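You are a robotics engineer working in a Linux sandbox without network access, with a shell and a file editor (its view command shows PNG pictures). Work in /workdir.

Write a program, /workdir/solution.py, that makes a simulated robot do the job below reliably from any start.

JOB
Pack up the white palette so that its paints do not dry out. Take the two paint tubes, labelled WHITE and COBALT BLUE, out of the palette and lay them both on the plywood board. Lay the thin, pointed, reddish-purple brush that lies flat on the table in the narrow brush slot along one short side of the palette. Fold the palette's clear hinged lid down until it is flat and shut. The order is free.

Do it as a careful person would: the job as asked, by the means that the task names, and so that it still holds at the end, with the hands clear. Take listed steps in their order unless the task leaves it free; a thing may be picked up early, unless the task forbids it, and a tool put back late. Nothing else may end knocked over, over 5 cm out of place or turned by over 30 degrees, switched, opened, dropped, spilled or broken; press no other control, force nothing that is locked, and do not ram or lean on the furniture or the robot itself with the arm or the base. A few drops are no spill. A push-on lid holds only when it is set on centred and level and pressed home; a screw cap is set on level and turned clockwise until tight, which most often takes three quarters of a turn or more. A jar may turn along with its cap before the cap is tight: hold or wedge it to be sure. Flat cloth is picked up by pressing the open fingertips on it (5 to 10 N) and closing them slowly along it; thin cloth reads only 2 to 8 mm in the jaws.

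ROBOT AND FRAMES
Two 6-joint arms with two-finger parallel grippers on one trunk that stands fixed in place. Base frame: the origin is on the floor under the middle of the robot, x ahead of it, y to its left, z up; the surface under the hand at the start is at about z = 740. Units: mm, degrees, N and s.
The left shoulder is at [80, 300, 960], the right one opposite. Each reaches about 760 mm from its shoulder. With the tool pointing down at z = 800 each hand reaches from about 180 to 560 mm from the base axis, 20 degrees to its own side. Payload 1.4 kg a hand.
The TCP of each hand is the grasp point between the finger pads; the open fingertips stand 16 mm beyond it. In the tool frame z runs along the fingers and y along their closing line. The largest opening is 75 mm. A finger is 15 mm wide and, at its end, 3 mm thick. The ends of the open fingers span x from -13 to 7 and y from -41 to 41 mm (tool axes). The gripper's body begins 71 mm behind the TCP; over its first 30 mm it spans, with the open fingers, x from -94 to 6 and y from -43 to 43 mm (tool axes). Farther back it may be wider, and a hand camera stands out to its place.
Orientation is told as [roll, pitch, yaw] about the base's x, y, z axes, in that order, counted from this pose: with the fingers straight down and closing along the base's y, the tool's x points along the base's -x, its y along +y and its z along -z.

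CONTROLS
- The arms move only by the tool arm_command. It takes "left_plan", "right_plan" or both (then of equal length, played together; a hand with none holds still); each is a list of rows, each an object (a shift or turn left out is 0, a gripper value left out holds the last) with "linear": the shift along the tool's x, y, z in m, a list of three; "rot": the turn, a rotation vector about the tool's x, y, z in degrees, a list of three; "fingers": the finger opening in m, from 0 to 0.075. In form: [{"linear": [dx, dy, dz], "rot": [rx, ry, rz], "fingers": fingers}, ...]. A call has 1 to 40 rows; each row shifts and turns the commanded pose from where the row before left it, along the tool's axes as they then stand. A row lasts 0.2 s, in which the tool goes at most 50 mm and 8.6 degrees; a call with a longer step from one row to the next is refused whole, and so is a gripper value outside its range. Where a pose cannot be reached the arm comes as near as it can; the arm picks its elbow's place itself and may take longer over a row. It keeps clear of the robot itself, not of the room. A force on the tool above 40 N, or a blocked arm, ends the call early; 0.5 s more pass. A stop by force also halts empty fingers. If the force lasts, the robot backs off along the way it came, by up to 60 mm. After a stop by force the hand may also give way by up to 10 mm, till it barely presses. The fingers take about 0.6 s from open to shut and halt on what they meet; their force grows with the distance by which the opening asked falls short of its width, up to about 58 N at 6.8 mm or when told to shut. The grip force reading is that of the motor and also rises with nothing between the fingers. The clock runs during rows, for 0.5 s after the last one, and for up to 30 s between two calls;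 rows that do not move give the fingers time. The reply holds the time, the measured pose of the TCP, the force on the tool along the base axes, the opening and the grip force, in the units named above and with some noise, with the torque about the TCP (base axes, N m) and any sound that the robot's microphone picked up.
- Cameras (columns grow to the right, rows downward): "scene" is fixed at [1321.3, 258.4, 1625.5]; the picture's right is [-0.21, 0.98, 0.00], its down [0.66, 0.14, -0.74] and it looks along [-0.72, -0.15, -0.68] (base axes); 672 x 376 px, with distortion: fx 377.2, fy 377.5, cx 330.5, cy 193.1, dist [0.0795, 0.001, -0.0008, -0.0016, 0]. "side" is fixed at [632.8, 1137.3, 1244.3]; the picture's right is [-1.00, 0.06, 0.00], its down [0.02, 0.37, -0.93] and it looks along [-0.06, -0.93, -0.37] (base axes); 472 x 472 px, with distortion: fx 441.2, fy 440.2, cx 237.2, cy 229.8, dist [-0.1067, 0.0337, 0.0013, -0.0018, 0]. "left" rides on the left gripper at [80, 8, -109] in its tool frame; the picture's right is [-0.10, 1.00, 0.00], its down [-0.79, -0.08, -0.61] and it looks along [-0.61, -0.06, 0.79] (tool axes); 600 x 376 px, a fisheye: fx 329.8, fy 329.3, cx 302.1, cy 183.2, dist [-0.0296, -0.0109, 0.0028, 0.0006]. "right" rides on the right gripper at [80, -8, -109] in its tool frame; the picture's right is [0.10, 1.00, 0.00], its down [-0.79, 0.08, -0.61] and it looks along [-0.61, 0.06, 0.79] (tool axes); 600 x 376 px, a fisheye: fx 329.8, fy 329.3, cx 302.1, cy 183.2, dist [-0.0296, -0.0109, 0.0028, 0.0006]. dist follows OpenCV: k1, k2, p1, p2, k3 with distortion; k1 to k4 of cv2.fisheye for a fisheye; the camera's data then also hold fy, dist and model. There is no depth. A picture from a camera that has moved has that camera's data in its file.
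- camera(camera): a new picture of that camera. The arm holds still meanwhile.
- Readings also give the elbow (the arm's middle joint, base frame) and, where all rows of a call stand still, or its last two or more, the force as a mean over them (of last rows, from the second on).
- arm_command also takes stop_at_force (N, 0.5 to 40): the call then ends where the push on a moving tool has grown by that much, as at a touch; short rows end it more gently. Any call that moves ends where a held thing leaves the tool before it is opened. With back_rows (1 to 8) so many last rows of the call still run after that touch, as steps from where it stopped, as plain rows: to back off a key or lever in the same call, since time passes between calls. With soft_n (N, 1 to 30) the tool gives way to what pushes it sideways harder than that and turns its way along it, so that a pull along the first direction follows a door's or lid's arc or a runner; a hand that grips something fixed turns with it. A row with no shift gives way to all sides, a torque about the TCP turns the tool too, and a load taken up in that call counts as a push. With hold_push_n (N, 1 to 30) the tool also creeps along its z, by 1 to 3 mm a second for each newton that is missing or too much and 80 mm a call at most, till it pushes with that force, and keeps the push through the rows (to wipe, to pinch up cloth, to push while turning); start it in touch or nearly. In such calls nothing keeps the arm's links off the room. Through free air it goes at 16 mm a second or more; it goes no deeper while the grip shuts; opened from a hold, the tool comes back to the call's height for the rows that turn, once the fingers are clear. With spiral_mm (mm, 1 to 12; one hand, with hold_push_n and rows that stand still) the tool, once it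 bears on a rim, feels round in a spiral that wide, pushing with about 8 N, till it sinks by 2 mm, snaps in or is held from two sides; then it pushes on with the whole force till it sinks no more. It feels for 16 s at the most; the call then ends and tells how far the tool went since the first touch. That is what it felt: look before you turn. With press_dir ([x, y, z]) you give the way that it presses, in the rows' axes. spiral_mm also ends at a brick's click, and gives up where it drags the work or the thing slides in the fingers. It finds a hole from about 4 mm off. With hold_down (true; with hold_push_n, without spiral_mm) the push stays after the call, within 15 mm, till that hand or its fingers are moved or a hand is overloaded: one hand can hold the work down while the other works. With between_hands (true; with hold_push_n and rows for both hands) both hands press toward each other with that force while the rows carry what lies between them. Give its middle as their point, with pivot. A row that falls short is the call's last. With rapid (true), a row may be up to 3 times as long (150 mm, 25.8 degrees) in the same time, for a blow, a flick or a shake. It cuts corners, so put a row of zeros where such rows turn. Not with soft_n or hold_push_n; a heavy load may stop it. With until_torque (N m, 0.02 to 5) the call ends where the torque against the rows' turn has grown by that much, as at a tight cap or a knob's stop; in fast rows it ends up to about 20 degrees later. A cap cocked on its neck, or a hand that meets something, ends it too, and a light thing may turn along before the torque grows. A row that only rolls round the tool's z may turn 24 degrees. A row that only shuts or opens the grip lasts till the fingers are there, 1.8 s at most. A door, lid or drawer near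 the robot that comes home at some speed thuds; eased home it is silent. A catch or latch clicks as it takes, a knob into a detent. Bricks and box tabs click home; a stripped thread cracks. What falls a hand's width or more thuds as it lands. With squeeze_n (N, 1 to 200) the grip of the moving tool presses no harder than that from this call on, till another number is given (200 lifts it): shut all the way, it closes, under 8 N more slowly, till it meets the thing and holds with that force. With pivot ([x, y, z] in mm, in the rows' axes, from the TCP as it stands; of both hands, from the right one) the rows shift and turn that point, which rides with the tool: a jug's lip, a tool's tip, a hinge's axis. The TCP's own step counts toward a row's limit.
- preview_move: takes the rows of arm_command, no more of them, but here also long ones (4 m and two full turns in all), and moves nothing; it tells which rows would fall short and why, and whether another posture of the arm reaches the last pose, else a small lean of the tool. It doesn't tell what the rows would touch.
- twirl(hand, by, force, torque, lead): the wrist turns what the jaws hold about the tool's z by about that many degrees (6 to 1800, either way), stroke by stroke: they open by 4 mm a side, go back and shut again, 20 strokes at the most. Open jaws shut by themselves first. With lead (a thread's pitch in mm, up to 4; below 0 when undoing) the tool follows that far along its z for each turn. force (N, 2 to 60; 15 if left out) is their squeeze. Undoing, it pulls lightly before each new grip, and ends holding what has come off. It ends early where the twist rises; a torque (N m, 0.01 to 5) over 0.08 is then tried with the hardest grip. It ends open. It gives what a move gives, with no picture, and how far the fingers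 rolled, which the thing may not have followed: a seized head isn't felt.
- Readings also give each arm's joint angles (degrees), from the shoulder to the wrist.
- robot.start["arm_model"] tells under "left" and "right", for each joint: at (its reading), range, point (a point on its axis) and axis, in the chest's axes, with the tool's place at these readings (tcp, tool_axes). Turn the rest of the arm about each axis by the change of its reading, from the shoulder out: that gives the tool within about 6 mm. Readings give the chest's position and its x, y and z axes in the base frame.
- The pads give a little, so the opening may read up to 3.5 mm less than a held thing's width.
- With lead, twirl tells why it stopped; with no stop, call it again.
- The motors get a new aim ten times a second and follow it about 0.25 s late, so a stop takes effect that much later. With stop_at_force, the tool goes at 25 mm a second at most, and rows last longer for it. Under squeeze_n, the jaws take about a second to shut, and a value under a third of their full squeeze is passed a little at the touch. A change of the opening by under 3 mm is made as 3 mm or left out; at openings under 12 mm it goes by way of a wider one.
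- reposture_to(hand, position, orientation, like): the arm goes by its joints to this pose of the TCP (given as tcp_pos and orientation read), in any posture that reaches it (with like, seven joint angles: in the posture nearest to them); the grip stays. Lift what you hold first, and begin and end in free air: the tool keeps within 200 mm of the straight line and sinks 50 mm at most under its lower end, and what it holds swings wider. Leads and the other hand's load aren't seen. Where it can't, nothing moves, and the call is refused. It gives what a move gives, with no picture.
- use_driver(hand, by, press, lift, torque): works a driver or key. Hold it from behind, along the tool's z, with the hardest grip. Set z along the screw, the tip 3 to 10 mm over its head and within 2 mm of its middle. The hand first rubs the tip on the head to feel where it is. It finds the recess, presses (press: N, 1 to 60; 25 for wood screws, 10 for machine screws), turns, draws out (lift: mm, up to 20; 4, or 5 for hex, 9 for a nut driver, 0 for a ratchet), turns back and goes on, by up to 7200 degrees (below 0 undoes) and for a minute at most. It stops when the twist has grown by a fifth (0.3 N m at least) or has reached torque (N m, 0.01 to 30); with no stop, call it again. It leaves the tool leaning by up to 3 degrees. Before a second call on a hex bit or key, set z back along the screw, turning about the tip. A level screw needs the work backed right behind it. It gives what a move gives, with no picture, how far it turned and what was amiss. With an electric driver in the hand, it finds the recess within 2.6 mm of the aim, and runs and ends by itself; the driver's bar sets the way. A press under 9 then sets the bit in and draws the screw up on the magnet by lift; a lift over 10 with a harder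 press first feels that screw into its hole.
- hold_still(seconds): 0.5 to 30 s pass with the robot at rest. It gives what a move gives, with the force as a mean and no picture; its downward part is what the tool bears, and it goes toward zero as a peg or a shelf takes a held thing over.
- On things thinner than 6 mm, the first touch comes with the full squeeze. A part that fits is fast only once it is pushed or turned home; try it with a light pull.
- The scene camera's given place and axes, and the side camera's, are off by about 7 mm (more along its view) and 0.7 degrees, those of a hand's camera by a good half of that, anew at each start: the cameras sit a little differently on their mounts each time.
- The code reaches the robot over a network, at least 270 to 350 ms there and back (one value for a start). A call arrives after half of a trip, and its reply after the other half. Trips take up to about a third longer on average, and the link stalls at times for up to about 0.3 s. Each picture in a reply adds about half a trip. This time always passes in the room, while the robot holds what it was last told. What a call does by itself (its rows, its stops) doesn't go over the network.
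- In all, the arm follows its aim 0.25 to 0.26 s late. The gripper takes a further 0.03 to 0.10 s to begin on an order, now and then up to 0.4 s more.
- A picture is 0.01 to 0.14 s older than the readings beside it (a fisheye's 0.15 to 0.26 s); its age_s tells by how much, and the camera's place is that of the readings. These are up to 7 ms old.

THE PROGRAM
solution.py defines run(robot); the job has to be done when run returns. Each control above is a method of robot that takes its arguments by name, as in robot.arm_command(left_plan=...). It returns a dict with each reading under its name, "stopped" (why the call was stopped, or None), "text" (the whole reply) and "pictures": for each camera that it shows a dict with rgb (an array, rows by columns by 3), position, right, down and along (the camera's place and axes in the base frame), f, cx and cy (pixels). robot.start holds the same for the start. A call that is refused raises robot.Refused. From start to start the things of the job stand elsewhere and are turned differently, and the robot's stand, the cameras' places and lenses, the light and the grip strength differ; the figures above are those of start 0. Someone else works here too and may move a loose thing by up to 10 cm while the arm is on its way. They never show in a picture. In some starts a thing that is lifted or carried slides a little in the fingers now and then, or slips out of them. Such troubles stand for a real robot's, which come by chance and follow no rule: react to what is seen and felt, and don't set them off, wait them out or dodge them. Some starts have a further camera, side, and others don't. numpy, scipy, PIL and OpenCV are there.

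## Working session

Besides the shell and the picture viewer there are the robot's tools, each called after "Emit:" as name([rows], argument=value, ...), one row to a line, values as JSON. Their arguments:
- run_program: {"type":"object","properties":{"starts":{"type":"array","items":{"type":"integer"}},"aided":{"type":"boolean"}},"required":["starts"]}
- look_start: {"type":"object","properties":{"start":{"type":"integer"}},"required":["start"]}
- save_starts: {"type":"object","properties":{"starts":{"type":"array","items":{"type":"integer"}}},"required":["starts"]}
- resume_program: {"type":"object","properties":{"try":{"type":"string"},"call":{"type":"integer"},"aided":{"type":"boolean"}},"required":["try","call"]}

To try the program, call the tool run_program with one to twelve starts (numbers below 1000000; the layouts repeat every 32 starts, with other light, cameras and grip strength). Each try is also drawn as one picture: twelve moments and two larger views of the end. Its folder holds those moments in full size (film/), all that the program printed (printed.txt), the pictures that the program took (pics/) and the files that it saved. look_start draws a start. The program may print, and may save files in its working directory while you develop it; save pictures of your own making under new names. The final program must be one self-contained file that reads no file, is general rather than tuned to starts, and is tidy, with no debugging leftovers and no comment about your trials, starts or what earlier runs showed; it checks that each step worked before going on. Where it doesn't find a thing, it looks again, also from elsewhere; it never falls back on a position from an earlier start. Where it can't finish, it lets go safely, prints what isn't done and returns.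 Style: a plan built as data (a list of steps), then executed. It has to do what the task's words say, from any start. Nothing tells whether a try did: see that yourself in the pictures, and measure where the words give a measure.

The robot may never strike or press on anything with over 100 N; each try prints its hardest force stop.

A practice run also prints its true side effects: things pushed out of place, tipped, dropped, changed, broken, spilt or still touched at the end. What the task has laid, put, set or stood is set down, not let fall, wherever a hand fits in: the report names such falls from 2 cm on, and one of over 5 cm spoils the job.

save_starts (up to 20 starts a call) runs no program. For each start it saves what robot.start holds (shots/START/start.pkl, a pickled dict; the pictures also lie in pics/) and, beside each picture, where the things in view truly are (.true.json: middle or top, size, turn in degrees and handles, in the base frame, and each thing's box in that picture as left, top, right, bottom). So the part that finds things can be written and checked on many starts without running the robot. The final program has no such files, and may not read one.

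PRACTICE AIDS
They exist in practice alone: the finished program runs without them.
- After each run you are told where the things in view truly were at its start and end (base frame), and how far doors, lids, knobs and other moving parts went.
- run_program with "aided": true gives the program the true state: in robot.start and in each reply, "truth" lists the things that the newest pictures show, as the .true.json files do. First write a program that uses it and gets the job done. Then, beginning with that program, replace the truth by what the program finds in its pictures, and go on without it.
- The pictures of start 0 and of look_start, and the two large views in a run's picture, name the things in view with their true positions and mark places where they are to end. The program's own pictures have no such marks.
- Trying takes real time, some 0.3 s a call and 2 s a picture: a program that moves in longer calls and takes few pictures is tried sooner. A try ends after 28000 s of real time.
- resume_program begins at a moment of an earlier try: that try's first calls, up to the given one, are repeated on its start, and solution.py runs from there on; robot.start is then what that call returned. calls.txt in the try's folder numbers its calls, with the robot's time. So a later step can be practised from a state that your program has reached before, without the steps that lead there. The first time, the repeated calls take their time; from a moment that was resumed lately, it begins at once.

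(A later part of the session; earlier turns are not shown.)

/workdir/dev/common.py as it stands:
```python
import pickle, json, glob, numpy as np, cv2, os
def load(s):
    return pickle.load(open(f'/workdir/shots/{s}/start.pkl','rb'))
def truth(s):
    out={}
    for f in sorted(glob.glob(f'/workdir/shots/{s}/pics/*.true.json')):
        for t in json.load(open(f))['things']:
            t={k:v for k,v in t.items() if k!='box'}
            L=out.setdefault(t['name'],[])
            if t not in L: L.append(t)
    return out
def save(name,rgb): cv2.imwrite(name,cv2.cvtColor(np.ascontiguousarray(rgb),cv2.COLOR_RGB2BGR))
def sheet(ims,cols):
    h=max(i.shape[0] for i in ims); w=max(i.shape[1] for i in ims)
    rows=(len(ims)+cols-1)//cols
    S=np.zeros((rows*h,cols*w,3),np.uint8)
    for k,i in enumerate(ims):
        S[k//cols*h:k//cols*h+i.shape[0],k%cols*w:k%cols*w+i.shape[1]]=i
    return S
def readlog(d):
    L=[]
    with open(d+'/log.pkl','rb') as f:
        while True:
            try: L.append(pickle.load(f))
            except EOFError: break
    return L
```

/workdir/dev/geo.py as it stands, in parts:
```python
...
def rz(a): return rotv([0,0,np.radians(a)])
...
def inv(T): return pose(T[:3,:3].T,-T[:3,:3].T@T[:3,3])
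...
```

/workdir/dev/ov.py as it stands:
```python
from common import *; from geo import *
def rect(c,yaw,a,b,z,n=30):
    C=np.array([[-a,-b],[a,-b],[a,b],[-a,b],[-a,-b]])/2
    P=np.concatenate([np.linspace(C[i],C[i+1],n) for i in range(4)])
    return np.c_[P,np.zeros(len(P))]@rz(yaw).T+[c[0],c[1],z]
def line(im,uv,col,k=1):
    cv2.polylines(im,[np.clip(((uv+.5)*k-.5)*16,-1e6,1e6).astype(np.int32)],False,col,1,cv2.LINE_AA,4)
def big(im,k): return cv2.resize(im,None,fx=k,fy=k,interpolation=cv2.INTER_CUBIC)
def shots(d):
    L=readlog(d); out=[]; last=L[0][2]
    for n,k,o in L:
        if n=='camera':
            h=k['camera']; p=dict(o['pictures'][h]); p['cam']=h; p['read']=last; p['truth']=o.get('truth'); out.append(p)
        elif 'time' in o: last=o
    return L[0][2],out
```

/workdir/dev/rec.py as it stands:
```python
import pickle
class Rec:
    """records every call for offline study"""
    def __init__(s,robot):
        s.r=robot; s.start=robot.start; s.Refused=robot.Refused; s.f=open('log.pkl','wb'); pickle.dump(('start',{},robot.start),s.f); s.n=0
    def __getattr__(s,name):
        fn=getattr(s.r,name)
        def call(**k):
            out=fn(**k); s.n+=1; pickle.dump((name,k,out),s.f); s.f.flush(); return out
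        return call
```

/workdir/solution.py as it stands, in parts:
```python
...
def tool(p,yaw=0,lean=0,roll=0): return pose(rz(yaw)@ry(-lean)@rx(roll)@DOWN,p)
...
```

```bash
cd /workdir/dev; cat > p1_geo.py <<'E'
"""Pack up the palette: brush into its slot, both tubes onto the board, lid eased down and latched.

Lengths are in mm and angles in degrees. Poses are 4 x 4 matrices in the base frame. The edges of
the palette and the board serve as landmarks: every picture of them corrects what the arms read.
"""
import itertools
from dataclasses import dataclass, replace

import cv2
import numpy as np
from scipy.optimize import minimize
from scipy.spatial.transform import Rotation

TABLE = 740.0
WORK_AREA = (180, 900, -420, 800)  # least and greatest x, then y

# The palette's frame lies on the table under its middle, with the slot at -x and the hinge at -y.
PALETTE_HALF = np.array([156.0, 107.0])
PALETTE_FLOOR = 5.0
RIM_HEIGHT, RIM_RADIUS, RIM_INSET, FOOT_INSET = 31.7, 2.3, 1.2, 1.8
DIVIDER_X, DIVIDER_HEIGHT = (-118.3, -113.7), 29.4
SLOT_X, SLOT_HALF = -135.0, np.array([16.0, 102.0])
HINGE = np.array([0.0, -113.0, 13.0])
LID_OPEN, LID_TOP = 109.0, 31.0  # the open angle; the plate's height over the hinge when shut
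BOARD_HALF, BOARD_HEIGHT = np.array([150.0, 210.0]), 6.0

# One finger in the tool frame, with y counted outward from its pad.
FINGER = np.array([[7, 0, 17], [7, 4, 17], [-12, 0, 17], [-12, 4, 17], [7, 9, -5], [7, 26, -48],
                   [8, 26, -62], [8, 0, -62], [-62, 0, -60], [-62, 20, -60]], float)
FINGER_CORNER = np.array([6.0, 1.2, 16.0])
FINGERS_DOWN = np.diag([-1.0, 1.0, -1.0])
JOINTS = [0, 1, 3, 4, 5, 6]
HANDS = ("left", "right")


class Setback(Exception):
    """A step did not work; it may be tried again."""


# ---------------------------------------------------------------- geometry

def turn(vector):
    return cv2.Rodrigues(np.radians(np.asarray(vector, float)))[0]


def turn_of(matrix):
    return Rotation.from_matrix(matrix[:3, :3]).as_rotvec(degrees=True)


def pose(axes, origin):
    matrix = np.eye(4)
    matrix[:3, :3], matrix[:3, 3] = axes[:3, :3], origin
    return matrix


def inverse(frame):
    return pose(frame[:3, :3].T, -frame[:3, :3].T @ frame[:3, 3])


def carry(frame, points):
    return np.asarray(points, float) @ frame[:3, :3].T + frame[:3, 3]


def shifted(frame, shift):
    return pose(frame, frame[:3, 3] + shift)


def at_height(frame, z):
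    return pose(frame, [frame[0, 3], frame[1, 3], z])


def flat_pose(x, y, heading, z=TABLE):
    return pose(turn([0, 0, heading]), [x, y, z])


def heading_of(vector):
    return np.degrees(np.arctan2(vector[1], vector[0]))


def wrapped(angle):
    return (angle + 180.0) % 360.0 - 180.0


def tool_pose(point, heading=0.0, lean=0.0, roll=0.0, at=(0, 0, 0)):
    """The pose that has the tool's point `at` on `point`, with the fingers leaning toward `heading`."""
    axes = turn([0, 0, heading]) @ turn([roll, 0, 0]) @ turn([0, -lean, 0]) @ FINGERS_DOWN
    return pose(axes, np.asarray(point, float) - axes @ at)


def read_pose(reply, hand):
    axes = Rotation.from_euler("xyz", reply[hand + "_orientation"], degrees=True).as_matrix()
    return pose(axes @ FINGERS_DOWN, reply[hand + "_tcp_pos"])


def outside(frame, half, points):
    """How far points lie outside a rectangle, seen from above (below 0 within it)."""
    return (np.abs(carry(inverse(frame), points)[..., :2]) - half).max(-1)


def sides(half, spacing, corner):
    """For each side of a rectangle: points on it, its direction and its outward normal."""
    for axis, sign in itertools.product((0, 1), (1, -1)):
        normal = sign * np.eye(3)[axis]
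        along = np.cross([0, 0, 1], normal)
        reach = half[1 - axis] - corner
        steps = np.linspace(-reach, reach, int(2 * reach / spacing) + 1)
        yield steps[:, None] * along + normal * half[axis], along, normal


class Chain:
    """The kinematics of one arm."""

    def __init__(self, start, hand):
        model = start["arm_model"][hand]
        chest = pose(np.array(start["chest axes"]).T, start["chest position"])
        self.home = np.array(model["at"])[JOINTS]
        self.low, self.high = np.array(model["range"])[JOINTS].T
        self.points = carry(chest, np.array(model["point"])[JOINTS])
        self.axes = np.array(model["axis"])[JOINTS] @ chest[:3, :3].T
        tool_axes = Rotation.from_matrix(np.array(model["tool_axes"]).T).as_matrix()
        self.tool = chest @ pose(tool_axes, model["tcp"])

    def links(self, angles):
        frame, points, axes = np.eye(4), [], []
        for point, axis, angle in zip(self.points, self.axes, angles - self.home):
            points.append(carry(frame, point))
            axes.append(frame[:3, :3] @ axis)
            rotation = turn(axis * angle)
            frame = frame @ pose(rotation, point - rotation @ point)
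        return frame @ self.tool, np.array(points), np.array(axes)

    def forward(self, angles):
        return self.links(angles)[0]

    def solve(self, goal, angles=None, margin=(2, 2, 8, 1.5, 2, 2)):
        """Joint angles that keep `margin` from their ends, and by how much they miss the goal."""
        angles = self.home if angles is None else angles
        miss = np.inf
        for _ in range(60):
            frame, points, axes = self.links(angles)
            error = np.r_[goal[:3, 3] - frame[:3, 3], 200 * np.radians(turn_of(goal @ inverse(frame)))]
            before, miss = miss, np.linalg.norm(error)
            if miss < 0.03 or abs(before - miss) < 0.002 * miss:
                break
            jacobian = np.r_[np.cross(axes, frame[:3, 3] - points).T, 200 * axes.T]
            damping = (10 + 20 * min(miss, 30)) * np.eye(6)
            step = np.degrees(np.linalg.solve(jacobian.T @ jacobian + damping, jacobian.T @ error))
            step *= min(1.0, 20 / np.abs(step).max())
            angles = np.clip(angles + step, self.low + margin, self.high - margin)
        return angles, miss


# ---------------------------------------------------------------- pictures

def sample(image, pixels):
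    flat = np.asarray(pixels, np.float32).reshape(-1, pixels.shape[-2], 2)
    values = cv2.remap(image, flat, None, cv2.INTER_LINEAR, borderMode=cv2.BORDER_CONSTANT)
    return values.reshape(pixels.shape[:-1] + image.shape[2:])


def ramp(value, low, high):
    return np.clip((value - low) / (high - low), 0, 1).astype(np.float32)


class View:
    """A picture with its lens, the camera's pose and the pixels that the hand leaves free."""

    def __init__(self, picture, hand=None):
        self.hand = hand
        self.rgb = cv2.GaussianBlur(np.asarray(picture["rgb"], np.float32), (0, 0), 0.7)
        self.grey = self.rgb.mean(2)
        self.free = np.ones(self.grey.shape, np.float32)
        self.focal = np.array([picture["f"], picture.get("fy", picture["f"])])
        self.centre = np.array([picture["cx"], picture["cy"]])
        self.dist = np.array(picture.get("dist", np.zeros(5)), float)
        self.fisheye = picture.get("model") == "fisheye"
        axes = np.array([picture["right"], picture["down"], picture["along"]], float).T
        self.pose = pose(Rotation.from_matrix(axes).as_matrix(), picture["position"])
        self.seen = {}

    def project(self, points, camera=None):
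        x, y, z = np.moveaxis(carry(inverse(self.pose if camera is None else camera), points), -1, 0)
        k = self.dist
        if self.fisheye:
            radius = np.hypot(x, y) + 1e-9
            angle = np.minimum(np.arctan2(radius, z), 1.6)
            scale = angle * np.polyval([k[3], k[2], k[1], k[0], 1], angle ** 2) / radius
            u, v = x * scale, y * scale
        else:
            depth = np.maximum(z, np.hypot(x, y) / 2 + 1e-9)
            x, y = x / depth, y / depth
            square = x * x + y * y
            scale = np.polyval([k[4], k[1], k[0], 1], square)
            u = x * scale + 2 * k[2] * x * y + k[3] * (square + 2 * x * x)
            v = y * scale + 2 * k[3] * x * y + k[2] * (square + 2 * y * y)
        return np.stack([u, v], -1) * self.focal + self.centre

    def read(self, image, points):
        return sample(image, self.project(points))

    def hide_hand(self, mount, gap):
        hidden = np.zeros(self.grey.shape, np.uint8)
        for side in (-1, 1):
            finger = (FINGER + [0, gap / 2, 0]) * [1, side, 1]
            cv2.fillConvexPoly(hidden, cv2.convexHull(self.project(finger, mount).astype(np.int32)), 1)
        half = max(45, gap / 2 + 26)
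        body = [[8, y, -60] for y in np.linspace(-half, half, 9)] + [[8, half, -110], [8, -half, -110]]
        cv2.fillPoly(hidden, [self.project(body, mount).astype(np.int32)], 1)
        self.free = 1 - cv2.dilate(hidden, np.ones((9, 9), np.uint8)).astype(np.float32)

    def table_colour(self):
        """The colour of the bare table, which tells the picture's brightness and cast."""
        x, y = np.meshgrid(np.arange(380, 720, 8), np.arange(-300, 400, 8))
        points = np.stack([x, y, np.full(x.shape, TABLE)], -1)
        colours = self.read(self.rgb, points)[self.read(self.free, points) > 0.99]
        if len(colours) < 100:
            colours = self.rgb[::8, ::8].reshape(-1, 3)
        grey = colours.mean(1)
        colours = colours[grey <= 1.7 * np.percentile(grey, 15)]
        tint = np.ptp(colours, axis=1) / (colours.mean(1) + 1)
        return np.maximum(np.median(colours[tint <= np.percentile(tint, 70)], axis=0), 8)


def sweep(view, images, probes, area, headings, cell):
    """Score a pattern at each place and heading on the table; yield the peaks, best first.

    A probe is (image name, points in the pattern's frame, weight); a peak is (score, x, y, heading).
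    """
    pad = int(max(np.hypot(*points[:, :2].T).max() for _, points, _ in probes) / cell) + 2
    xs = np.arange(area[0] - pad * cell, area[1] + pad * cell, cell)
    ys = np.arange(area[2] - pad * cell, area[3] + pad * cell, cell)
    x, y = np.meshgrid(xs, ys, indexing="ij")
    rows, columns = len(xs) - 2 * pad, len(ys) - 2 * pad
    layers = {}
    for z in {z for _, points, _ in probes for z in points[:, 2]}:
        pixels = view.project(np.stack([x, y, np.full(x.shape, TABLE + z)], -1))
        layers.update({(name, z): sample(image * view.free, pixels) for name, image in images.items()})
    scores = np.zeros((len(headings), rows, columns), np.float32)
    for score, heading in zip(scores, headings):
        for name, points, weight in probes:
            cells = np.rint(points @ turn([0, 0, heading]).T / cell).astype(int) + pad
            for (i, j, _), z in zip(cells, points[:, 2]):
                score += layers[name, z][i:i + rows, j:j + columns] * np.float32(weight / len(points))
    near = int(14 / cell) + 1
    while True:
        k, i, j = np.unravel_index(scores.argmax(), scores.shape)
        yield scores[k, i, j], xs[i + pad], ys[j + pad], headings[k]
        alike = np.abs(wrapped(np.asarray(headings) - headings[k])) < 30
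        scores[alike, max(0, i - near):i + near, max(0, j - near):j + near] = -np.inf


def around(frame, reach):
    x, y = frame[:2, 3]
    return x - reach, x + reach, y - reach, y + reach


E
cat > p2_world.py <<'E'
# ---------------------------------------------------------------- landmarks and calibration

LANDMARKS = ("palette", "board")
OUTLINE, FOOT, DETAIL = range(3)


def palette_edges(eye):
    """Edges seen from `eye`: points, direction, the way from bright to dark, and the kind."""
    for points, along, normal in sides(PALETTE_HALF, 7, 16):
        rim = points - RIM_INSET * normal + [0, 0, RIM_HEIGHT]
        across = np.cross(along, eye - rim[0])
        across /= np.linalg.norm(across)
        wall_shows = (eye - points[0]) @ normal > 0.1 * eye[2]
        yield rim + RIM_RADIUS * across, along, across, DETAIL if wall_shows else OUTLINE
        yield rim - RIM_RADIUS * across, along, -across, DETAIL
        if wall_shows:
            yield points - FOOT_INSET * normal, along, normal, FOOT
    for x, sign in zip(DIVIDER_X, (-1, 1)):
        points = np.linspace([x, -84, DIVIDER_HEIGHT], [x, 84, DIVIDER_HEIGHT], 25)
        yield points, [0, 1, 0], [sign, 0, 0], DETAIL


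def board_edges():
    for points, along, normal in sides(BOARD_HALF, 10, 8):
        yield points + [0, 0, BOARD_HEIGHT], along, normal, OUTLINE


def border(half, grow, z):
    return np.concatenate([points + grow * normal + [0, 0, z] for points, _, normal in sides(half, 24, 10)])


def spot_landmark(view, name, area):
    """The likeliest place of the palette or the board: (score, x, y, heading)."""
    colour = view.rgb / view.table_colour()
    warmth = (colour[..., 0] - colour[..., 2]) / (colour[..., 0] + 0.1)
    bright = ramp(colour.mean(2), 1.4, 2.1)
    if name == "board":
        image = bright * ramp(warmth, 0.05, 0.18) - 0.4
        probes = [("wood", border(BOARD_HALF, -10, BOARD_HEIGHT), 0.7),
                  ("wood", border(BOARD_HALF / 2, 0, BOARD_HEIGHT), 0.3),
                  ("wood", border(BOARD_HALF, 12, BOARD_HEIGHT), -1)]
        return next(sweep(view, {"wood": image}, probes, area, np.arange(0, 180, 4), 6))
    pale = bright * ramp(np.ptp(colour, axis=2) / (colour.max(2) + 0.1), 0.3, 0.18) - 0.4
    probes = [("pale", border(PALETTE_HALF, -4, RIM_HEIGHT), 1),
              ("pale", border(PALETTE_HALF, 8, RIM_HEIGHT), -0.6),
              ("pale", border(PALETTE_HALF, 8, 0), -0.6)]
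    return next(sweep(view, {"pale": pale}, probes, area, np.arange(-60, 61, 4), 4))


def landmark_pose(name, place):
    """A place is x, y, heading and the tilt about a long foot edge, as when a thing lies under it."""
    foot = np.array([0, -(PALETTE_HALF if name == "palette" else BOARD_HALF)[1], 0])
    tilt = turn([place[3], 0, 0])
    return flat_pose(*place[:3]) @ pose(tilt, foot - tilt @ foot)


class EdgeFit:
    """Fits the landmarks' edges to a picture.

    `change` holds the camera's turn and shift and the change of each landmark's place; `prior` is
    its covariance before the fit and `spread` after it. `seen` tells for each landmark how many
    outline points were in view and which share of them lay on an edge.
    """

    def __init__(self, view, places, prior, change, reach):
        self.view, self.places, self.change = view, places, change.copy()
        self.image = view.grey / view.table_colour().mean()
        stiffness = np.linalg.inv(prior)
        for radius in [r for r in (36, 24, 14, 8, 5, 3, 3) if r <= reach]:
            self.lay_out()
            pixels, normals, offsets, found, visible = self.search(radius)
            scale = max(0.7, radius / 4)
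            slopes = np.stack([((self.pixels(self.change + step) - pixels) * normals).sum(1) * 100
                               for step in 0.01 * np.eye(14)], 1)
            for _ in range(6):
                errors = ((self.pixels(self.change) - pixels) * normals).sum(1) - offsets
                weights = found / (1 + (errors / scale) ** 2) / (2 * scale) ** 2
                information = slopes.T @ (slopes * weights[:, None]) + stiffness
                self.change -= np.linalg.solve(information, slopes.T @ (weights * errors) + stiffness @ self.change)
        self.spread = np.linalg.inv(information)
        hits = found & (np.abs(errors) < 1.5)
        self.score = hits.sum() - 0.3 * (visible & ~hits).sum() - self.change @ stiffness @ self.change
        self.seen = {}
        for index, name in enumerate(LANDMARKS):
            outline = visible & (self.owner == index) & (self.kind != DETAIL)
            self.seen[name] = outline.sum(), hits[outline].sum() / max(1, outline.sum())

    def camera(self, change):
        return pose(turn(change[:3]) @ self.view.pose[:3, :3], self.view.pose[:3, 3] + change[3:6])

    def frames(self, change):
        return [landmark_pose(*item) for item in zip(LANDMARKS, self.places + change[6:].reshape(2, 4))]

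    def lay_out(self):
        eye = carry(inverse(self.frames(self.change)[0]), self.camera(self.change)[:3, 3])
        edges = [(*edge, 0) for edge in palette_edges(eye)] + [(*edge, 1) for edge in board_edges()]
        points, *traits = zip(*edges)
        self.points = np.concatenate(points)
        counts = [len(part) for part in points]
        self.along, self.across, self.kind, self.owner = (np.repeat(trait, counts, 0) for trait in traits)

    def pixels(self, change, offset=0.0):
        points = self.points + offset
        placed = [carry(frame, points[self.owner == i]) for i, frame in enumerate(self.frames(change))]
        return self.view.project(np.concatenate(placed), self.camera(change))

    def search(self, radius):
        """Look across each edge for the steepest fall from bright to dark."""
        pixels = self.pixels(self.change)
        normals = (self.pixels(self.change, self.along) - pixels)[:, ::-1] * [-1, 1]
        normals *= np.sign(((self.pixels(self.change, self.across) - pixels) * normals).sum(1))[:, None]
        normals /= np.linalg.norm(normals, axis=1)[:, None] + 1e-9
        steps = np.arange(-radius - 1.5, radius + 1.6, 0.5)
        lines = pixels[:, None] + steps[:, None] * normals[:, None]
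        profile, free = sample(self.image, lines), sample(self.view.free, lines) > 0.99
        on_table = (self.kind == FOOT) | ((self.kind == OUTLINE) & (radius > 3))
        profile = np.where(on_table[:, None], np.clip(profile, 0.9, 1.8), profile)
        fall = (profile[:, :-4] - profile[:, 4:]) * (free[:, :-4] & free[:, 4:])
        best = np.argmax(fall[:, 1:-1] * (1 - 0.3 * (steps[3:-3] / radius) ** 2), 1) + 1
        before, peak, after = (fall[np.arange(len(best)), best + i] for i in (-1, 0, 1))
        visible = free[:, len(steps) // 2 - 4] & free[:, len(steps) // 2 + 4]
        found = visible & (peak >= np.maximum(before, after)) & (np.minimum(before, after) > 0)
        found &= np.where(self.kind == DETAIL, (peak > 0.08) & (radius <= 5), peak > 0.14)
        offsets = steps[best + 2] + 0.25 * (before - after) / np.minimum(before - 2 * peak + after, -1e-6)
        return pixels, normals, np.where(found, offsets, 0), found, visible

    def doubtful(self):
        return [name for name, (count, share) in self.seen.items() if count >= 20 and share < 0.7]


class World:
    """A Kalman filter over the landmarks' places and the errors of both arms.

    An arm's errors are six joint offsets, a shift of its base, a shift of its tool, and a turn and
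    a shift of its camera on the mount.
    """

    PLACE = {"palette": slice(0, 4), "board": slice(4, 8)}
    ERRORS = {"left": slice(8, 26), "right": slice(26, 44)}
    ARM_DOUBT = [0.7, 0.5, 1.0, 2.5, 2.5, 2.5, 8, 8, 3, 5, 5, 3, 0.5, 0.5, 0.5, 4, 3, 4]

    def __init__(self, start):
        self.chains = {hand: Chain(start, hand) for hand in HANDS}
        self.mounts = {hand: inverse(read_pose(start, hand)) @ View(start["pictures"][hand]).pose
                       for hand in HANDS}
        self.state = np.zeros(44)
        self.spread = np.diag(np.square([30, 30, 4, 0.5, 30, 30, 4, 0.01] + 2 * self.ARM_DOUBT))
        self.random = np.random.default_rng(0)
        for hand, chain in self.chains.items():
            # Whatever the single errors are, together they leave the TCP within some millimetres.
            slopes = self.slopes(lambda state: self.true_pose(hand, chain.home, state)[:3, 3])
            self.observe(slopes, np.zeros(3), 5.0)

    def frame(self, name):
        return landmark_pose(name, self.state[self.PLACE[name]])

    def true_pose(self, hand, angles, state=None):
        errors = (self.state if state is None else state)[self.ERRORS[hand]]
        frame = self.chains[hand].forward(angles + errors[:6])
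        return shifted(frame, errors[6:9] + frame[:3, :3] @ errors[9:12])

    def angles_for(self, hand, goal, near=None, **margin):
        """The joint readings at which the tool truly stands at `goal`, and the miss."""
        errors, chain = self.state[self.ERRORS[hand]], self.chains[hand]
        goal = shifted(goal, -errors[6:9] - goal[:3, :3] @ errors[9:12])
        return chain.solve(goal, near, offsets=errors[:6], **margin)

    def mount(self, hand, state=None):
        errors, mount = (self.state if state is None else state)[self.ERRORS[hand]], self.mounts[hand]
        return pose(turn(errors[12:15]) @ mount[:3, :3], mount[:3, 3] + errors[15:18])

    def slopes(self, function):
        value = function(self.state)
        return np.stack([(function(self.state + step) - value) * 100 for step in 0.01 * np.eye(44)], 1)

    def observe(self, slopes, surprise, noise):
        expected = slopes @ self.spread @ slopes.T + noise ** 2 * np.eye(len(surprise))
        gain = self.spread @ slopes.T @ np.linalg.inv(expected)
        self.state += gain @ surprise
        self.spread -= gain @ expected @ gain.T

    def loosen(self, name, shift, angle, tilt=0.0):
        """Allow for a landmark having moved."""
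        part = self.PLACE[name]
        self.spread[part, part] += np.diag(np.square([shift, shift, angle, tilt]))

    def level_palette(self):
        self.state[3] = self.spread[3, :] = self.spread[:, 3] = 0
        self.loosen("palette", 5, 2, 0.01)

    def register(self, view, angles=None, gap=None):
        """Find where the camera truly stood for this view, and learn from that."""
        hand = view.hand

        def camera(state):
            return self.true_pose(hand, angles, state) @ self.mount(hand, state) if hand else view.pose

        def local(state):
            frame = camera(state)
            return np.r_[turn_of(frame @ inverse(view.pose)), frame[:3, 3], state[:8]]

        if hand:
            view.pose = camera(self.state)
            view.hide_hand(self.mount(hand), gap)
        for name in LANDMARKS:
            self.loosen(name, 0.6, 0.12)
        slopes = self.slopes(local)
        wobble = [0.3] * 3 + [1.0] * 3 if hand else [0.7] * 3 + [9.0] * 3
        prior = slopes @ self.spread @ slopes.T + np.diag(np.square(wobble + [0] * 8))
        fit, moved = self.best_fit(view, prior)
        view.seen = fit.seen
        if not any(count * share >= 18 and share >= 0.45 for count, share in fit.seen.values()):
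            return
        self.spread[:8, :8] += moved[6:, 6:]
        gain = self.spread @ slopes.T @ np.linalg.inv(prior + moved)
        self.state += gain @ fit.change
        self.spread -= gain @ (prior + moved - fit.spread) @ gain.T
        view.pose = fit.camera(fit.change)

    def best_fit(self, view, prior):
        """The best fit, and what had to be added to the prior for a landmark that was moved."""
        places, still = self.state[:8].reshape(2, 4).copy(), np.zeros((14, 14))
        starts = [(np.zeros(14), 8), (np.zeros(14), 36)]
        if view.hand and np.trace(prior[:3, :3]) > 2:
            starts += [(change, 24) for change in self.random.multivariate_normal(np.zeros(14), prior, 24)]
        best = None
        for change, reach in starts:
            fit = EdgeFit(view, places, prior, change, reach)
            if best is None or fit.score > best.score:
                best = fit
            if not best.doubtful():
                return best, still
        result = best, still
        for name in best.doubtful():
            index = LANDMARKS.index(name)
            part = slice(6 + 4 * index, 9 + 4 * index)
            moved, jump = still.copy(), np.zeros(14)
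            moved[part, part] = np.diag(np.square([60, 60, 20]))
            jump[part] = np.array(spot_landmark(view, name, around(self.frame(name), 140))[1:]) - places[index, :3]
            jump[part.stop - 1] = wrapped(2 * jump[part.stop - 1]) / 2
            for change, reach in ((np.zeros(14), 36), (jump, 14)):
                fit = EdgeFit(view, places, prior + moved, change, reach)
                if fit.score > result[0].score + 15 and fit.seen[name][1] >= 0.6:
                    result = fit, moved
        return result

    def learn_fingertips(self, view, gap):
        """Place the camera on its mount by the open fingertips, seen against a bright ground."""
        corners = (FINGER_CORNER + [0, gap / 2, 0]) * [[1, -1, 1], [1, 1, 1]]

        def expected(state):
            return view.project(corners, self.mount(view.hand, state)).ravel()

        found = [fingertip_pixel(view, pixel) for pixel in expected(self.state).reshape(2, 2)]
        if any(pixel is None for pixel in found):
            return False
        surprise = np.ravel(found) - expected(self.state)
        if abs(surprise[1] - surprise[3]) > 6:
            return False
        self.observe(self.slopes(expected), surprise, 0.6)
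        return True


def fingertip_pixel(view, near):
    """The top of the dark wedge that rises into a window round `near`; None if there is none."""
    left, top = np.rint(near).astype(int) - 32
    window = view.rgb[top:top + 72, left:left + 64].max(2)
    window = cv2.resize(window, None, fx=4, fy=4, interpolation=cv2.INTER_LINEAR)
    finger, ground = np.percentile(window[-40:], 15), np.percentile(window[:160], 60)
    if ground < 1.8 * finger + 10:
        return None
    _, labels = cv2.connectedComponents((window < 0.58 * finger + 0.42 * ground).astype(np.uint8))
    if not labels[-1].any():
        return None
    wedge = labels == np.bincount(labels[-1][labels[-1] > 0]).argmax()
    widths = wedge.sum(1) / 4
    tip = np.argmax(widths >= 2)
    if not 8 < tip < len(widths) - 64 or not 8 < widths[tip + 32] < 19 or widths[tip + 12] > 12:
        return None
    if (np.maximum.accumulate(widths) - widths)[tip:tip + 64].max() > 1:
        return None
    column = np.nonzero(wedge[tip:tip + 8])[1].mean()
    return np.array([left, top]) + (np.array([column, tip]) + 0.5) / 4 - 0.5


E
python3 - <<'E'
s=open('p1_geo.py').read()
s=s.replace("def solve(self, goal, angles=None, margin=","def solve(self, goal, angles=None, offsets=0.0, margin=").replace("            frame, points, axes = self.links(angles)\n","            frame, points, axes = self.links(angles + offsets)\n")
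open('p1_geo.py','w').write(s)
E
cat p1_geo.py p2_world.py > sol.py
cat > t1.py <<'E'
from common import *; from sol import *; import time
np.set_printoptions(precision=1,suppress=True,linewidth=170)
M=[]
for s in range(40):
    st=load(s); T=truth(s); a=T['palette'][0]; b=T['plywood drawing board'][0]
    tr=np.array([a['centre'][:2]+[a['yaw']-90],b['centre'][:2]+[b['yaw']]])
    out=[]
    for c in ('scene','side'):
        v=View(st['pictures'][c])
        for i,n in enumerate(LANDMARKS):
            r=spot_landmark(v,n,WORK_AREA); e=np.array(r[1:])-tr[i]; out.append(f'{r[0]:.2f}/{np.hypot(*e[:2]):.0f}/{wrapped(2*e[2])/2:.0f}')
    W=World(st); ok=W.learn_fingertips(View(st['pictures']['left'],'left'),st['left_finger_gap'])
    if ok: M.append(W.state[23:26])
    print(s,*out,W.state[23:26] if ok else '')
print(np.mean(M,0),np.std(M,0),len(M))
E
time python3 t1.py
```

```text
0 0.47/378/16 0.79/15/0 0.51/10/0 0.99/7/0 
1 0.70/13/0 0.80/10/1 0.51/178/4 0.48/21/1 
2 0.49/281/4 0.85/6/-2 0.41/296/4 0.93/32/-2 
3 0.35/248/3 0.49/11/2 0.47/8/-1 0.95/4/2 
4 0.77/5/0 0.84/4/-2 0.58/5/0 0.98/5/-2 
5 0.48/283/4 0.52/15/-1 0.50/217/4 0.79/2/-1 
6 0.47/313/4 0.77/16/-1 0.42/273/4 0.91/7/-1 
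7 0.54/42/0 0.95/24/2 0.47/21/0 0.97/13/-2 
8 0.58/3/0 0.82/2/2 0.58/1/0 0.92/6/-2 [ 0.2 -0.9 -4. ]
9 0.65/23/0 0.93/21/-2 0.52/270/4 0.97/12/-2 
10 0.48/534/8 0.69/9/1 0.52/301/4 0.89/5/1 
11 0.48/256/4 0.70/9/2 0.56/7/0 0.97/5/2 
12 0.47/251/4 0.78/20/0 0.51/27/0 1.00/4/0 
13 0.49/4/0 0.77/6/0 0.47/10/0 0.97/7/0 [ 1.2 -0.8 -1.9]
14 0.43/255/4 0.71/11/0 0.43/167/4 0.77/5/0 
15 0.62/17/0 0.97/14/-1 0.54/292/4 0.96/16/-1 
16 0.37/4/0 0.56/4/2 0.53/211/4 0.70/7/2 
17 0.87/9/0 0.46/7/-3 0.51/17/0 0.99/7/1 
18 0.46/292/4 0.66/20/1 0.52/343/4 0.97/6/1 
19 0.45/454/0 0.67/6/2 0.53/5/0 0.98/4/-2 [-9.4 -0.9 13.5]
20 0.49/227/4 0.60/12/-2 0.41/257/4 0.98/13/-2 [-1.6  2.4  0.6]
21 0.46/270/4 0.53/18/2 0.44/6/0 0.94/6/2 
22 0.47/259/4 0.50/5/1 0.42/302/4 0.96/16/1 
23 0.51/12/0 0.71/20/1 0.42/192/4 0.93/9/1 
24 0.45/338/4 0.72/8/1 0.54/217/4 0.59/6/1 [ 0.8  1.4 -7.1]
25 0.65/19/0 0.94/15/1 0.38/223/4 0.99/16/1 
26 0.49/236/4 0.74/2/-2 0.42/18/0 0.96/6/2 [-1.6 -0.8 -0.7]
27 0.49/287/4 0.52/19/1 0.40/283/4 0.92/3/1 
28 0.34/167/5 0.67/15/1 0.41/243/5 0.90/13/1 
29 0.45/537/-4 0.88/14/-2 0.53/29/-4 0.97/25/2 
30 0.44/283/4 0.57/27/-1 0.48/191/4 0.70/14/-1 
31 0.33/251/4 0.82/13/1 0.46/349/4 0.98/19/1 
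32 0.45/300/4 0.86/9/0 0.45/330/4 0.98/8/0 
33 0.51/15/0 0.73/16/1 0.53/232/4 0.83/18/1 
34 0.46/279/4 0.88/20/-2 0.47/29/0 0.98/9/-2 
35 0.26/502/-40 0.20/32/2 0.48/373/4 0.97/10/2 
36 0.47/10/0 0.92/9/-2 0.62/25/0 0.97/14/2 
37 0.48/269/4 0.47/11/-1 0.37/225/4 0.75/21/-1 [-5.4 -0.1  5.5]
38 0.48/290/4 0.77/28/-1 0.48/181/4 0.90/9/-1 
39 0.78/12/0 0.95/13/-2 0.46/8/0 0.95/14/2 
[-2.3  0.   0.9] [3.6 1.2 6.3] 7
real	0m15.955s
user	0m15.437s
sys	0m0.655s
```

```bash
cd /workdir/dev; python3 -c "
from ov import *
A=pickle.load(open('fits.pkl','rb'))
def ortho(s,i,c,yaw,z,w,h,k):
    p=shots(f'../runs/004_start{s}')[1][i]
    x,y=np.meshgrid(np.arange(-w,w,1/k),-np.arange(-h,h,1/k)); P=np.stack([x,y,0*x],-1)@rz(yaw).T+[c[0],c[1],z]
    im=cv2.remap(p['rgb'],project(p,P,A[s][i]['T']).astype(np.float32),None,cv2.INTER_CUBIC)
    for t in range(-w,w,10): cv2.line(im,(int((t+w)*k),0),(int((t+w)*k),16 if t%50==0 else 7),(255,255,0))
    for t in range(-h,h,10): cv2.line(im,(0,int((t+h)*k)),(16 if t%50==0 else 7,int((t+h)*k)),(255,255,0))
    return im
a=ortho(1,19,[499,-31],0,750,160,110,3)
b=ortho(7,17,[624,101],3,744,110,20,4); c=ortho(29,17,[433,43],-172,744,110,20,4);d=ortho(8,14,[488,150],-175,744,110,20,4)
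e=ortho(2,11,[441,1],163,757,80,30,4)
save('sc.png',sheet([a,np.concatenate([b,c,d,np.pad(e,((0,0),(120,120),(0,0)))])],2))
"
```

```text
(no output)
```

View /workdir/dev/sc.png

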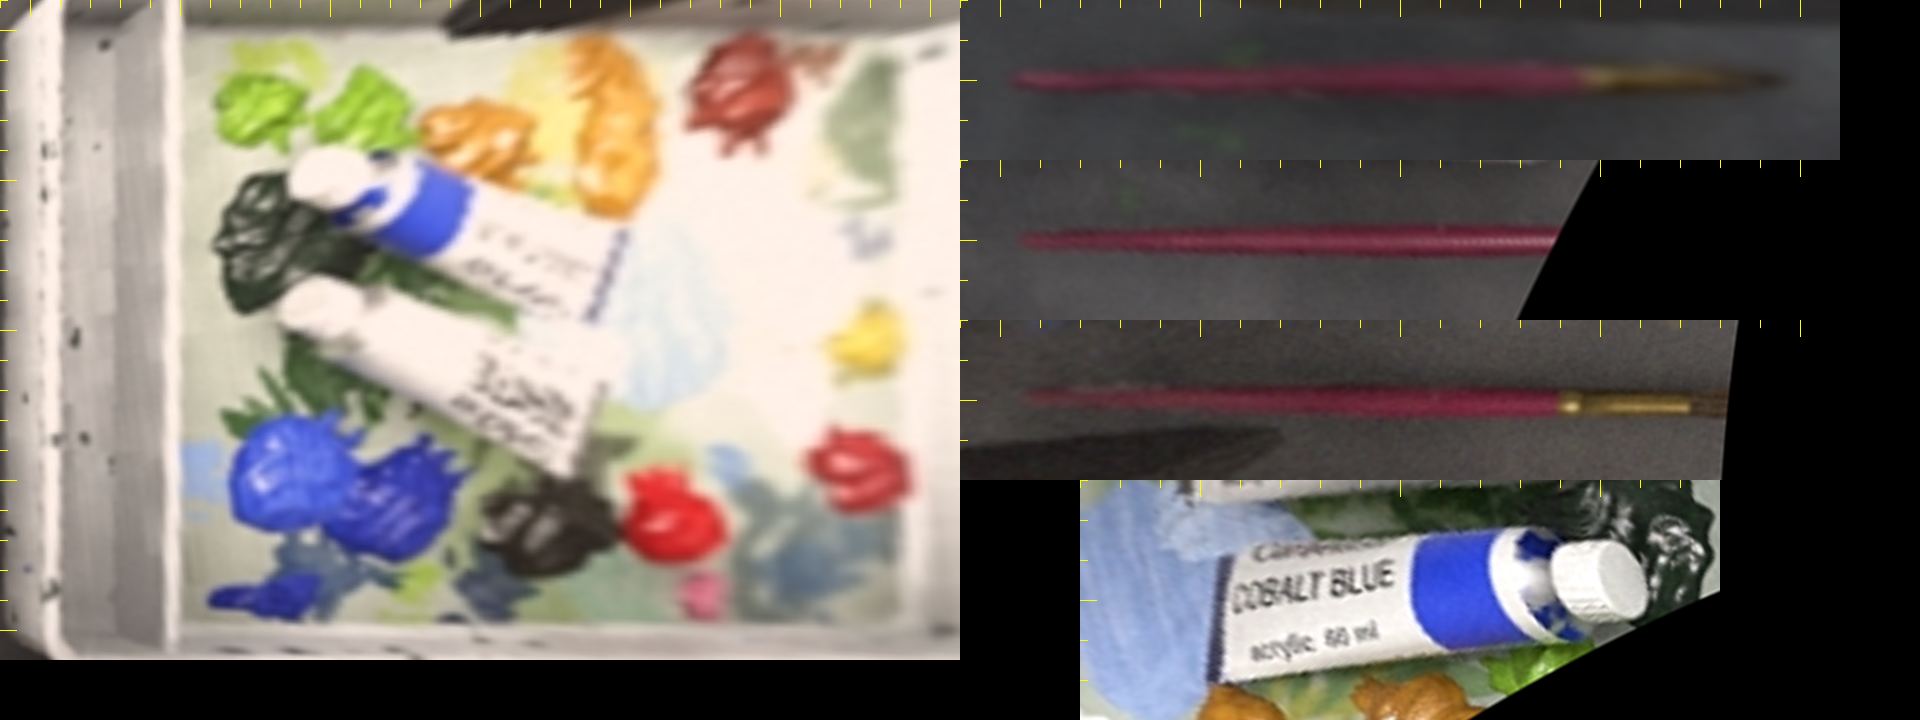

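```bash
cd /workdir/dev; python3 - <<'E'
s=open('p2_world.py').read()
a=s.index('    probes = [("pale", border(PALETTE_HALF, -4'); b=s.index('def landmark_pose')
s=s[:a]+'''    coolness = (colour[..., 2] - colour[..., 0]) / (colour[..., 2] + 0.5)
    images = {"pale": pale, "warm": bright * ramp(warmth, 0.25, 0.5), "blue": ramp(coolness, 0.1, 0.4)}
    probes = [("pale", border(PALETTE_HALF, -4, RIM_HEIGHT), 1),
              ("pale", border(PALETTE_HALF, 8, RIM_HEIGHT), -0.6),
              ("pale", border(PALETTE_HALF, 8, 0), -0.6),
              ("pale", np.r_[BLUE_PAINT, WARM_PAINT], -0.4),
              ("blue", BLUE_PAINT, 0.3), ("warm", WARM_PAINT, 0.2)]
    return next(sweep(view, images, probes, area, np.arange(-60, 61, 4), 4))


'''+s[b:]
open('p2_world.py','w').write(s)
s=open('p1_geo.py').read()
s=s.replace('HINGE = ','''BLUE_PAINT = np.array([[-68, -48, 10], [-55, -48, 10], [-38, -57, 10], [-25, -57, 10]], float)
WARM_PAINT = np.array([[-73, 73, 10], [-38, 72, 10], [0, 66, 10], [45, 60, 10], [45, 80, 10]], float)
HINGE = ''',1)
open('p1_geo.py','w').write(s)
E
cat > p4_arm.py <<'E'
# ---------------------------------------------------------------- arms

class Arm:
    """Moves one hand to true poses. `aim` is the pose last commanded, as the robot reckons it."""

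    def __init__(self, robot, world, hand):
        self.robot, self.world, self.hand = robot, world, hand
        self.chain = world.chains[hand]
        self.reply = robot.start
        self.aim = read_pose(robot.start, hand)
        self.sounds = []

    @property
    def gap(self):
        return self.reply[self.hand + "_finger_gap"]

    @property
    def push(self):
        """How hard the hand bears down."""
        return self.reply.get(self.hand + "_mean force", self.reply[self.hand + "_force"])[2]

    def angles_at(self, frame):
        near = np.array(self.reply[self.hand + "_joint angles"])[JOINTS]
        return self.chain.solve(frame, near, margin=-1)[0]

    def where(self):
        return self.world.true_pose(self.hand, self.angles_at(read_pose(self.reply, self.hand)))

    def heading_for(self):
        return self.world.true_pose(self.hand, self.angles_at(self.aim))

    def reaches(self, goal, elbow=20):
        return self.world.angles_for(self.hand, goal, margin=(5, 5, elbow, 4, 6, 6))[1] < 0.5

    def look(self):
        view = View(self.robot.camera(camera=self.hand)["pictures"][self.hand], self.hand)
        angles = self.angles_at(view.pose @ inverse(self.world.mounts[self.hand]))
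        self.world.register(view, angles, self.gap)
        return view

    def send(self, rows, **options):
        self.reply = self.robot.arm_command(**{self.hand + "_plan": rows}, **options)
        self.sounds += [line for line in self.reply["text"].splitlines() if line.startswith("heard")]
        return self.reply["stopped"] or ("out of reach" if "out of reach" in self.reply["text"] else None)

    def play(self, aims, rest=1):
        rows = []
        for aim in aims:
            step = inverse(self.aim) @ aim
            rows.append({"linear": (step[:3, 3] / 1000).tolist(), "rot": turn_of(step).tolist()})
            self.aim = aim
        rows += [{"linear": [0, 0, 0]}] * rest
        for first in range(0, len(rows), 40):
            trouble = self.send(rows[first:first + 40])
            if trouble:
                self.send([{"linear": [0, 0, 0]}])
                self.aim = read_pose(self.reply, self.hand)
                raise Setback(f"the {self.hand} arm stopped: {trouble}")

    def fingers(self, gap, rest=2, **options):
        self.send([{"fingers": float(np.clip(gap, 0, 75)) / 1000}] + [{"linear": [0, 0, 0]}] * rest, **options)

    def follow(self, aims, speed, rest=1):
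        """Run through the aims at `speed` mm a second, starting and ending softly."""
        aims = [self.aim] + aims
        turns = [turn_of(inverse(a) @ b) for a, b in zip(aims, aims[1:])]
        shifts = np.diff([aim[:3, 3] for aim in aims], axis=0)
        rows = np.maximum(np.linalg.norm(shifts, axis=1) / (0.2 * speed), np.linalg.norm(turns, axis=1) / 7)
        clock = np.r_[0, np.cumsum(rows + 1e-6)]
        count = int(clock[-1]) + (3 if clock[-1] > 1 else 1)
        pace = np.minimum(3, np.minimum(np.arange(count) + 1, count - np.arange(count)))
        path = []
        for place in np.interp(np.cumsum(pace) / pace.sum() * clock[-1], clock, np.arange(len(aims))):
            i = min(int(place), len(turns) - 1)
            path.append(pose(aims[i][:3, :3] @ turn(turns[i] * (place - i)), aims[i][:3, 3] + shifts[i] * (place - i)))
        self.play(path, rest)

    def glide(self, *goals, speed=60, rest=1):
        """Go along straight lines through the goals."""
        angles, start, aims = self.angles_at(self.aim), self.heading_for(), []
        for goal in goals:
            shift, rotation = goal[:3, 3] - start[:3, 3], turn_of(inverse(start) @ goal)
            count = int(max(np.linalg.norm(shift) / 30, np.linalg.norm(rotation) / 10)) + 1
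            for part in np.arange(1, count + 1) / count:
                frame = pose(start[:3, :3] @ turn(rotation * part), start[:3, 3] + shift * part)
                angles, miss = self.world.angles_for(self.hand, frame, angles)
                if miss > 15:
                    raise Setback(f"the way is out of the {self.hand} arm's reach")
                aims.append(self.chain.forward(angles))
            start = goal
        self.follow(aims, speed, rest)

    def travel(self, goal, clear=TABLE + 85, speed=170):
        """Rise to the height `clear`, swing by the joints to above the goal, and come down on it."""
        here = self.heading_for()
        first = self.world.angles_for(self.hand, at_height(here, max(here[2, 3], clear)), self.angles_at(self.aim))[0]
        last, miss = self.world.angles_for(self.hand, goal)
        if miss > 15:
            raise Setback(f"the place is out of the {self.hand} arm's reach")
        above = self.world.angles_for(self.hand, at_height(goal, max(goal[2, 3], clear)), last)[0]
        aims = []
        for angles in np.linspace(first, above, int(np.abs(above - first).max() / 5) + 2):
            frame = self.world.true_pose(self.hand, angles)
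            if frame[2, 3] < clear - 1:
                angles = self.world.angles_for(self.hand, at_height(frame, clear), angles)[0]
            aims.append(self.chain.forward(angles))
        self.follow(aims + [self.chain.forward(last)], speed)

    def settle(self, goal, tolerance=1.0, tries=5):
        """Work off what the soft joints leave of a move, without bearing down on anything."""
        for attempt in range(tries + 1):
            error = goal[:3, 3] - self.where()[:3, 3]
            step = error.copy()
            if step[2] < 0 and (self.push > 5 or self.heading_for()[2, 3] < self.where()[2, 3] - 22):
                step[2] = 0
            if attempt == tries or (np.hypot(*step[:2]) < tolerance and abs(step[2]) < 1.5 * tolerance):
                return error
            self.glide(shifted(self.heading_for(), np.clip(0.9 * step, -8, 8)))

    def approach(self, goal, speed=40, **settling):
        """A straight move that keeps the lead which the aim has over the tool."""
        lead = self.heading_for()[:3, 3] - self.where()[:3, 3]
        self.glide(shifted(goal, lead), speed=speed)
        return self.settle(goal, **settling)


E
cat > e4.py <<'E'
def run(robot):
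    np.set_printoptions(suppress=True,precision=1,linewidth=150)
    robot=Rec(robot)
    W=World(robot.start); L=Arm(robot,W,'left'); R=Arm(robot,W,'right')
    views=[View(p) for c,p in robot.start['pictures'].items() if c not in HANDS]
    for n in LANDMARKS: W.state[W.PLACE[n]][:3]=max(spot_landmark(v,n,WORK_AREA) for v in views)[1:]
    for v in views: W.register(v)
    here=R.where(); P=W.frame('palette')
    inside=carry(inverse(P),here[:3,3])[1]>-195
    R.glide(shifted(here,[0,30 if inside else -15,15]))
    R.travel(tool_pose([300,P[1,3]-330,1030],0,20),clear=1030)
    b=W.frame('board')[:3,3]
    L.travel(tool_pose(b+[-100,0,100],0,10)); v=L.look(); print(W.learn_fingertips(v,L.gap),W.state[23:26])
    for p,y,l,f in (([-130,170,190],-10,10,75),([-110,50,170],-20,22,75),([-65,45,95],-18,26,42),([-40,40,60],-18,30,42),([-45,0,60],-20,36,42)):
        if abs(L.gap-f)>3: L.fingers(f)
        L.travel(tool_pose(carry(W.frame('palette'),p),y,l)); v=L.look()
    print(W.state[:8],v.seen['palette'][1].round(2))
E
cat p1_geo.py p2_world.py p4_arm.py > sol.py; cat sol.py rec.py e4.py > ../solution.py; python3 t1.py | awk '{printf "%s %s %s | ", $1,$2,$4}'
```

```text
0 0.68/15/0 0.53/32/0 | 1 1.20/13/0 0.52/28/8 | 2 0.80/27/0 0.66/60/0 | 3 0.58/16/-1 0.48/859/51 | 4 1.26/5/0 0.62/6/0 | 5 0.60/13/0 0.59/13/0 | 6 0.86/17/0 0.70/1/0 | 7 0.90/42/0 0.49/433/24 | 8 1.04/3/0 0.82/3/0 | 9 1.26/23/0 0.67/17/0 | 10 0.71/9/0 0.88/4/0 | 11 0.70/3/0 0.73/8/0 | 12 0.67/16/0 0.73/5/0 | 13 0.96/4/0 0.56/19/24 | 14 0.66/8/0 0.53/3/0 | 15 1.09/17/0 0.54/199/0 | 16 0.81/4/0 0.57/16/0 | 17 1.40/9/0 0.93/13/0 | 18 0.74/17/0 0.53/22/20 | 19 0.83/4/0 0.86/6/0 | 20 0.70/21/0 0.53/10/0 | 21 0.65/32/0 0.81/6/0 | 22 0.57/14/0 0.52/230/0 | 23 0.98/12/0 0.59/11/0 | 24 0.78/7/0 0.52/13/-4 | 25 1.22/21/0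 0.73/10/0 | 26 0.72/8/0 0.51/190/0 | 27 0.82/23/0 0.63/11/16 | 28 0.68/17/1 0.67/11/1 | 29 0.78/16/0 0.67/29/0 | 30 0.72/27/0 0.57/8/0 | 31 0.68/18/0 0.52/851/48 | 32 0.71/23/0 0.53/125/60 | 33 0.98/15/0 0.63/26/-8 | 34 0.79/30/0 0.61/18/0 | 35 0.53/16/4 0.50/112/60 | 36 0.95/10/0 0.80/22/0 | 37 0.58/37/0 0.52/31/20 | 38 0.77/32/0 0.53/18/0 | 39 1.33/12/0 0.82/8/0 | [-2.3 0. [3.6 | 
```

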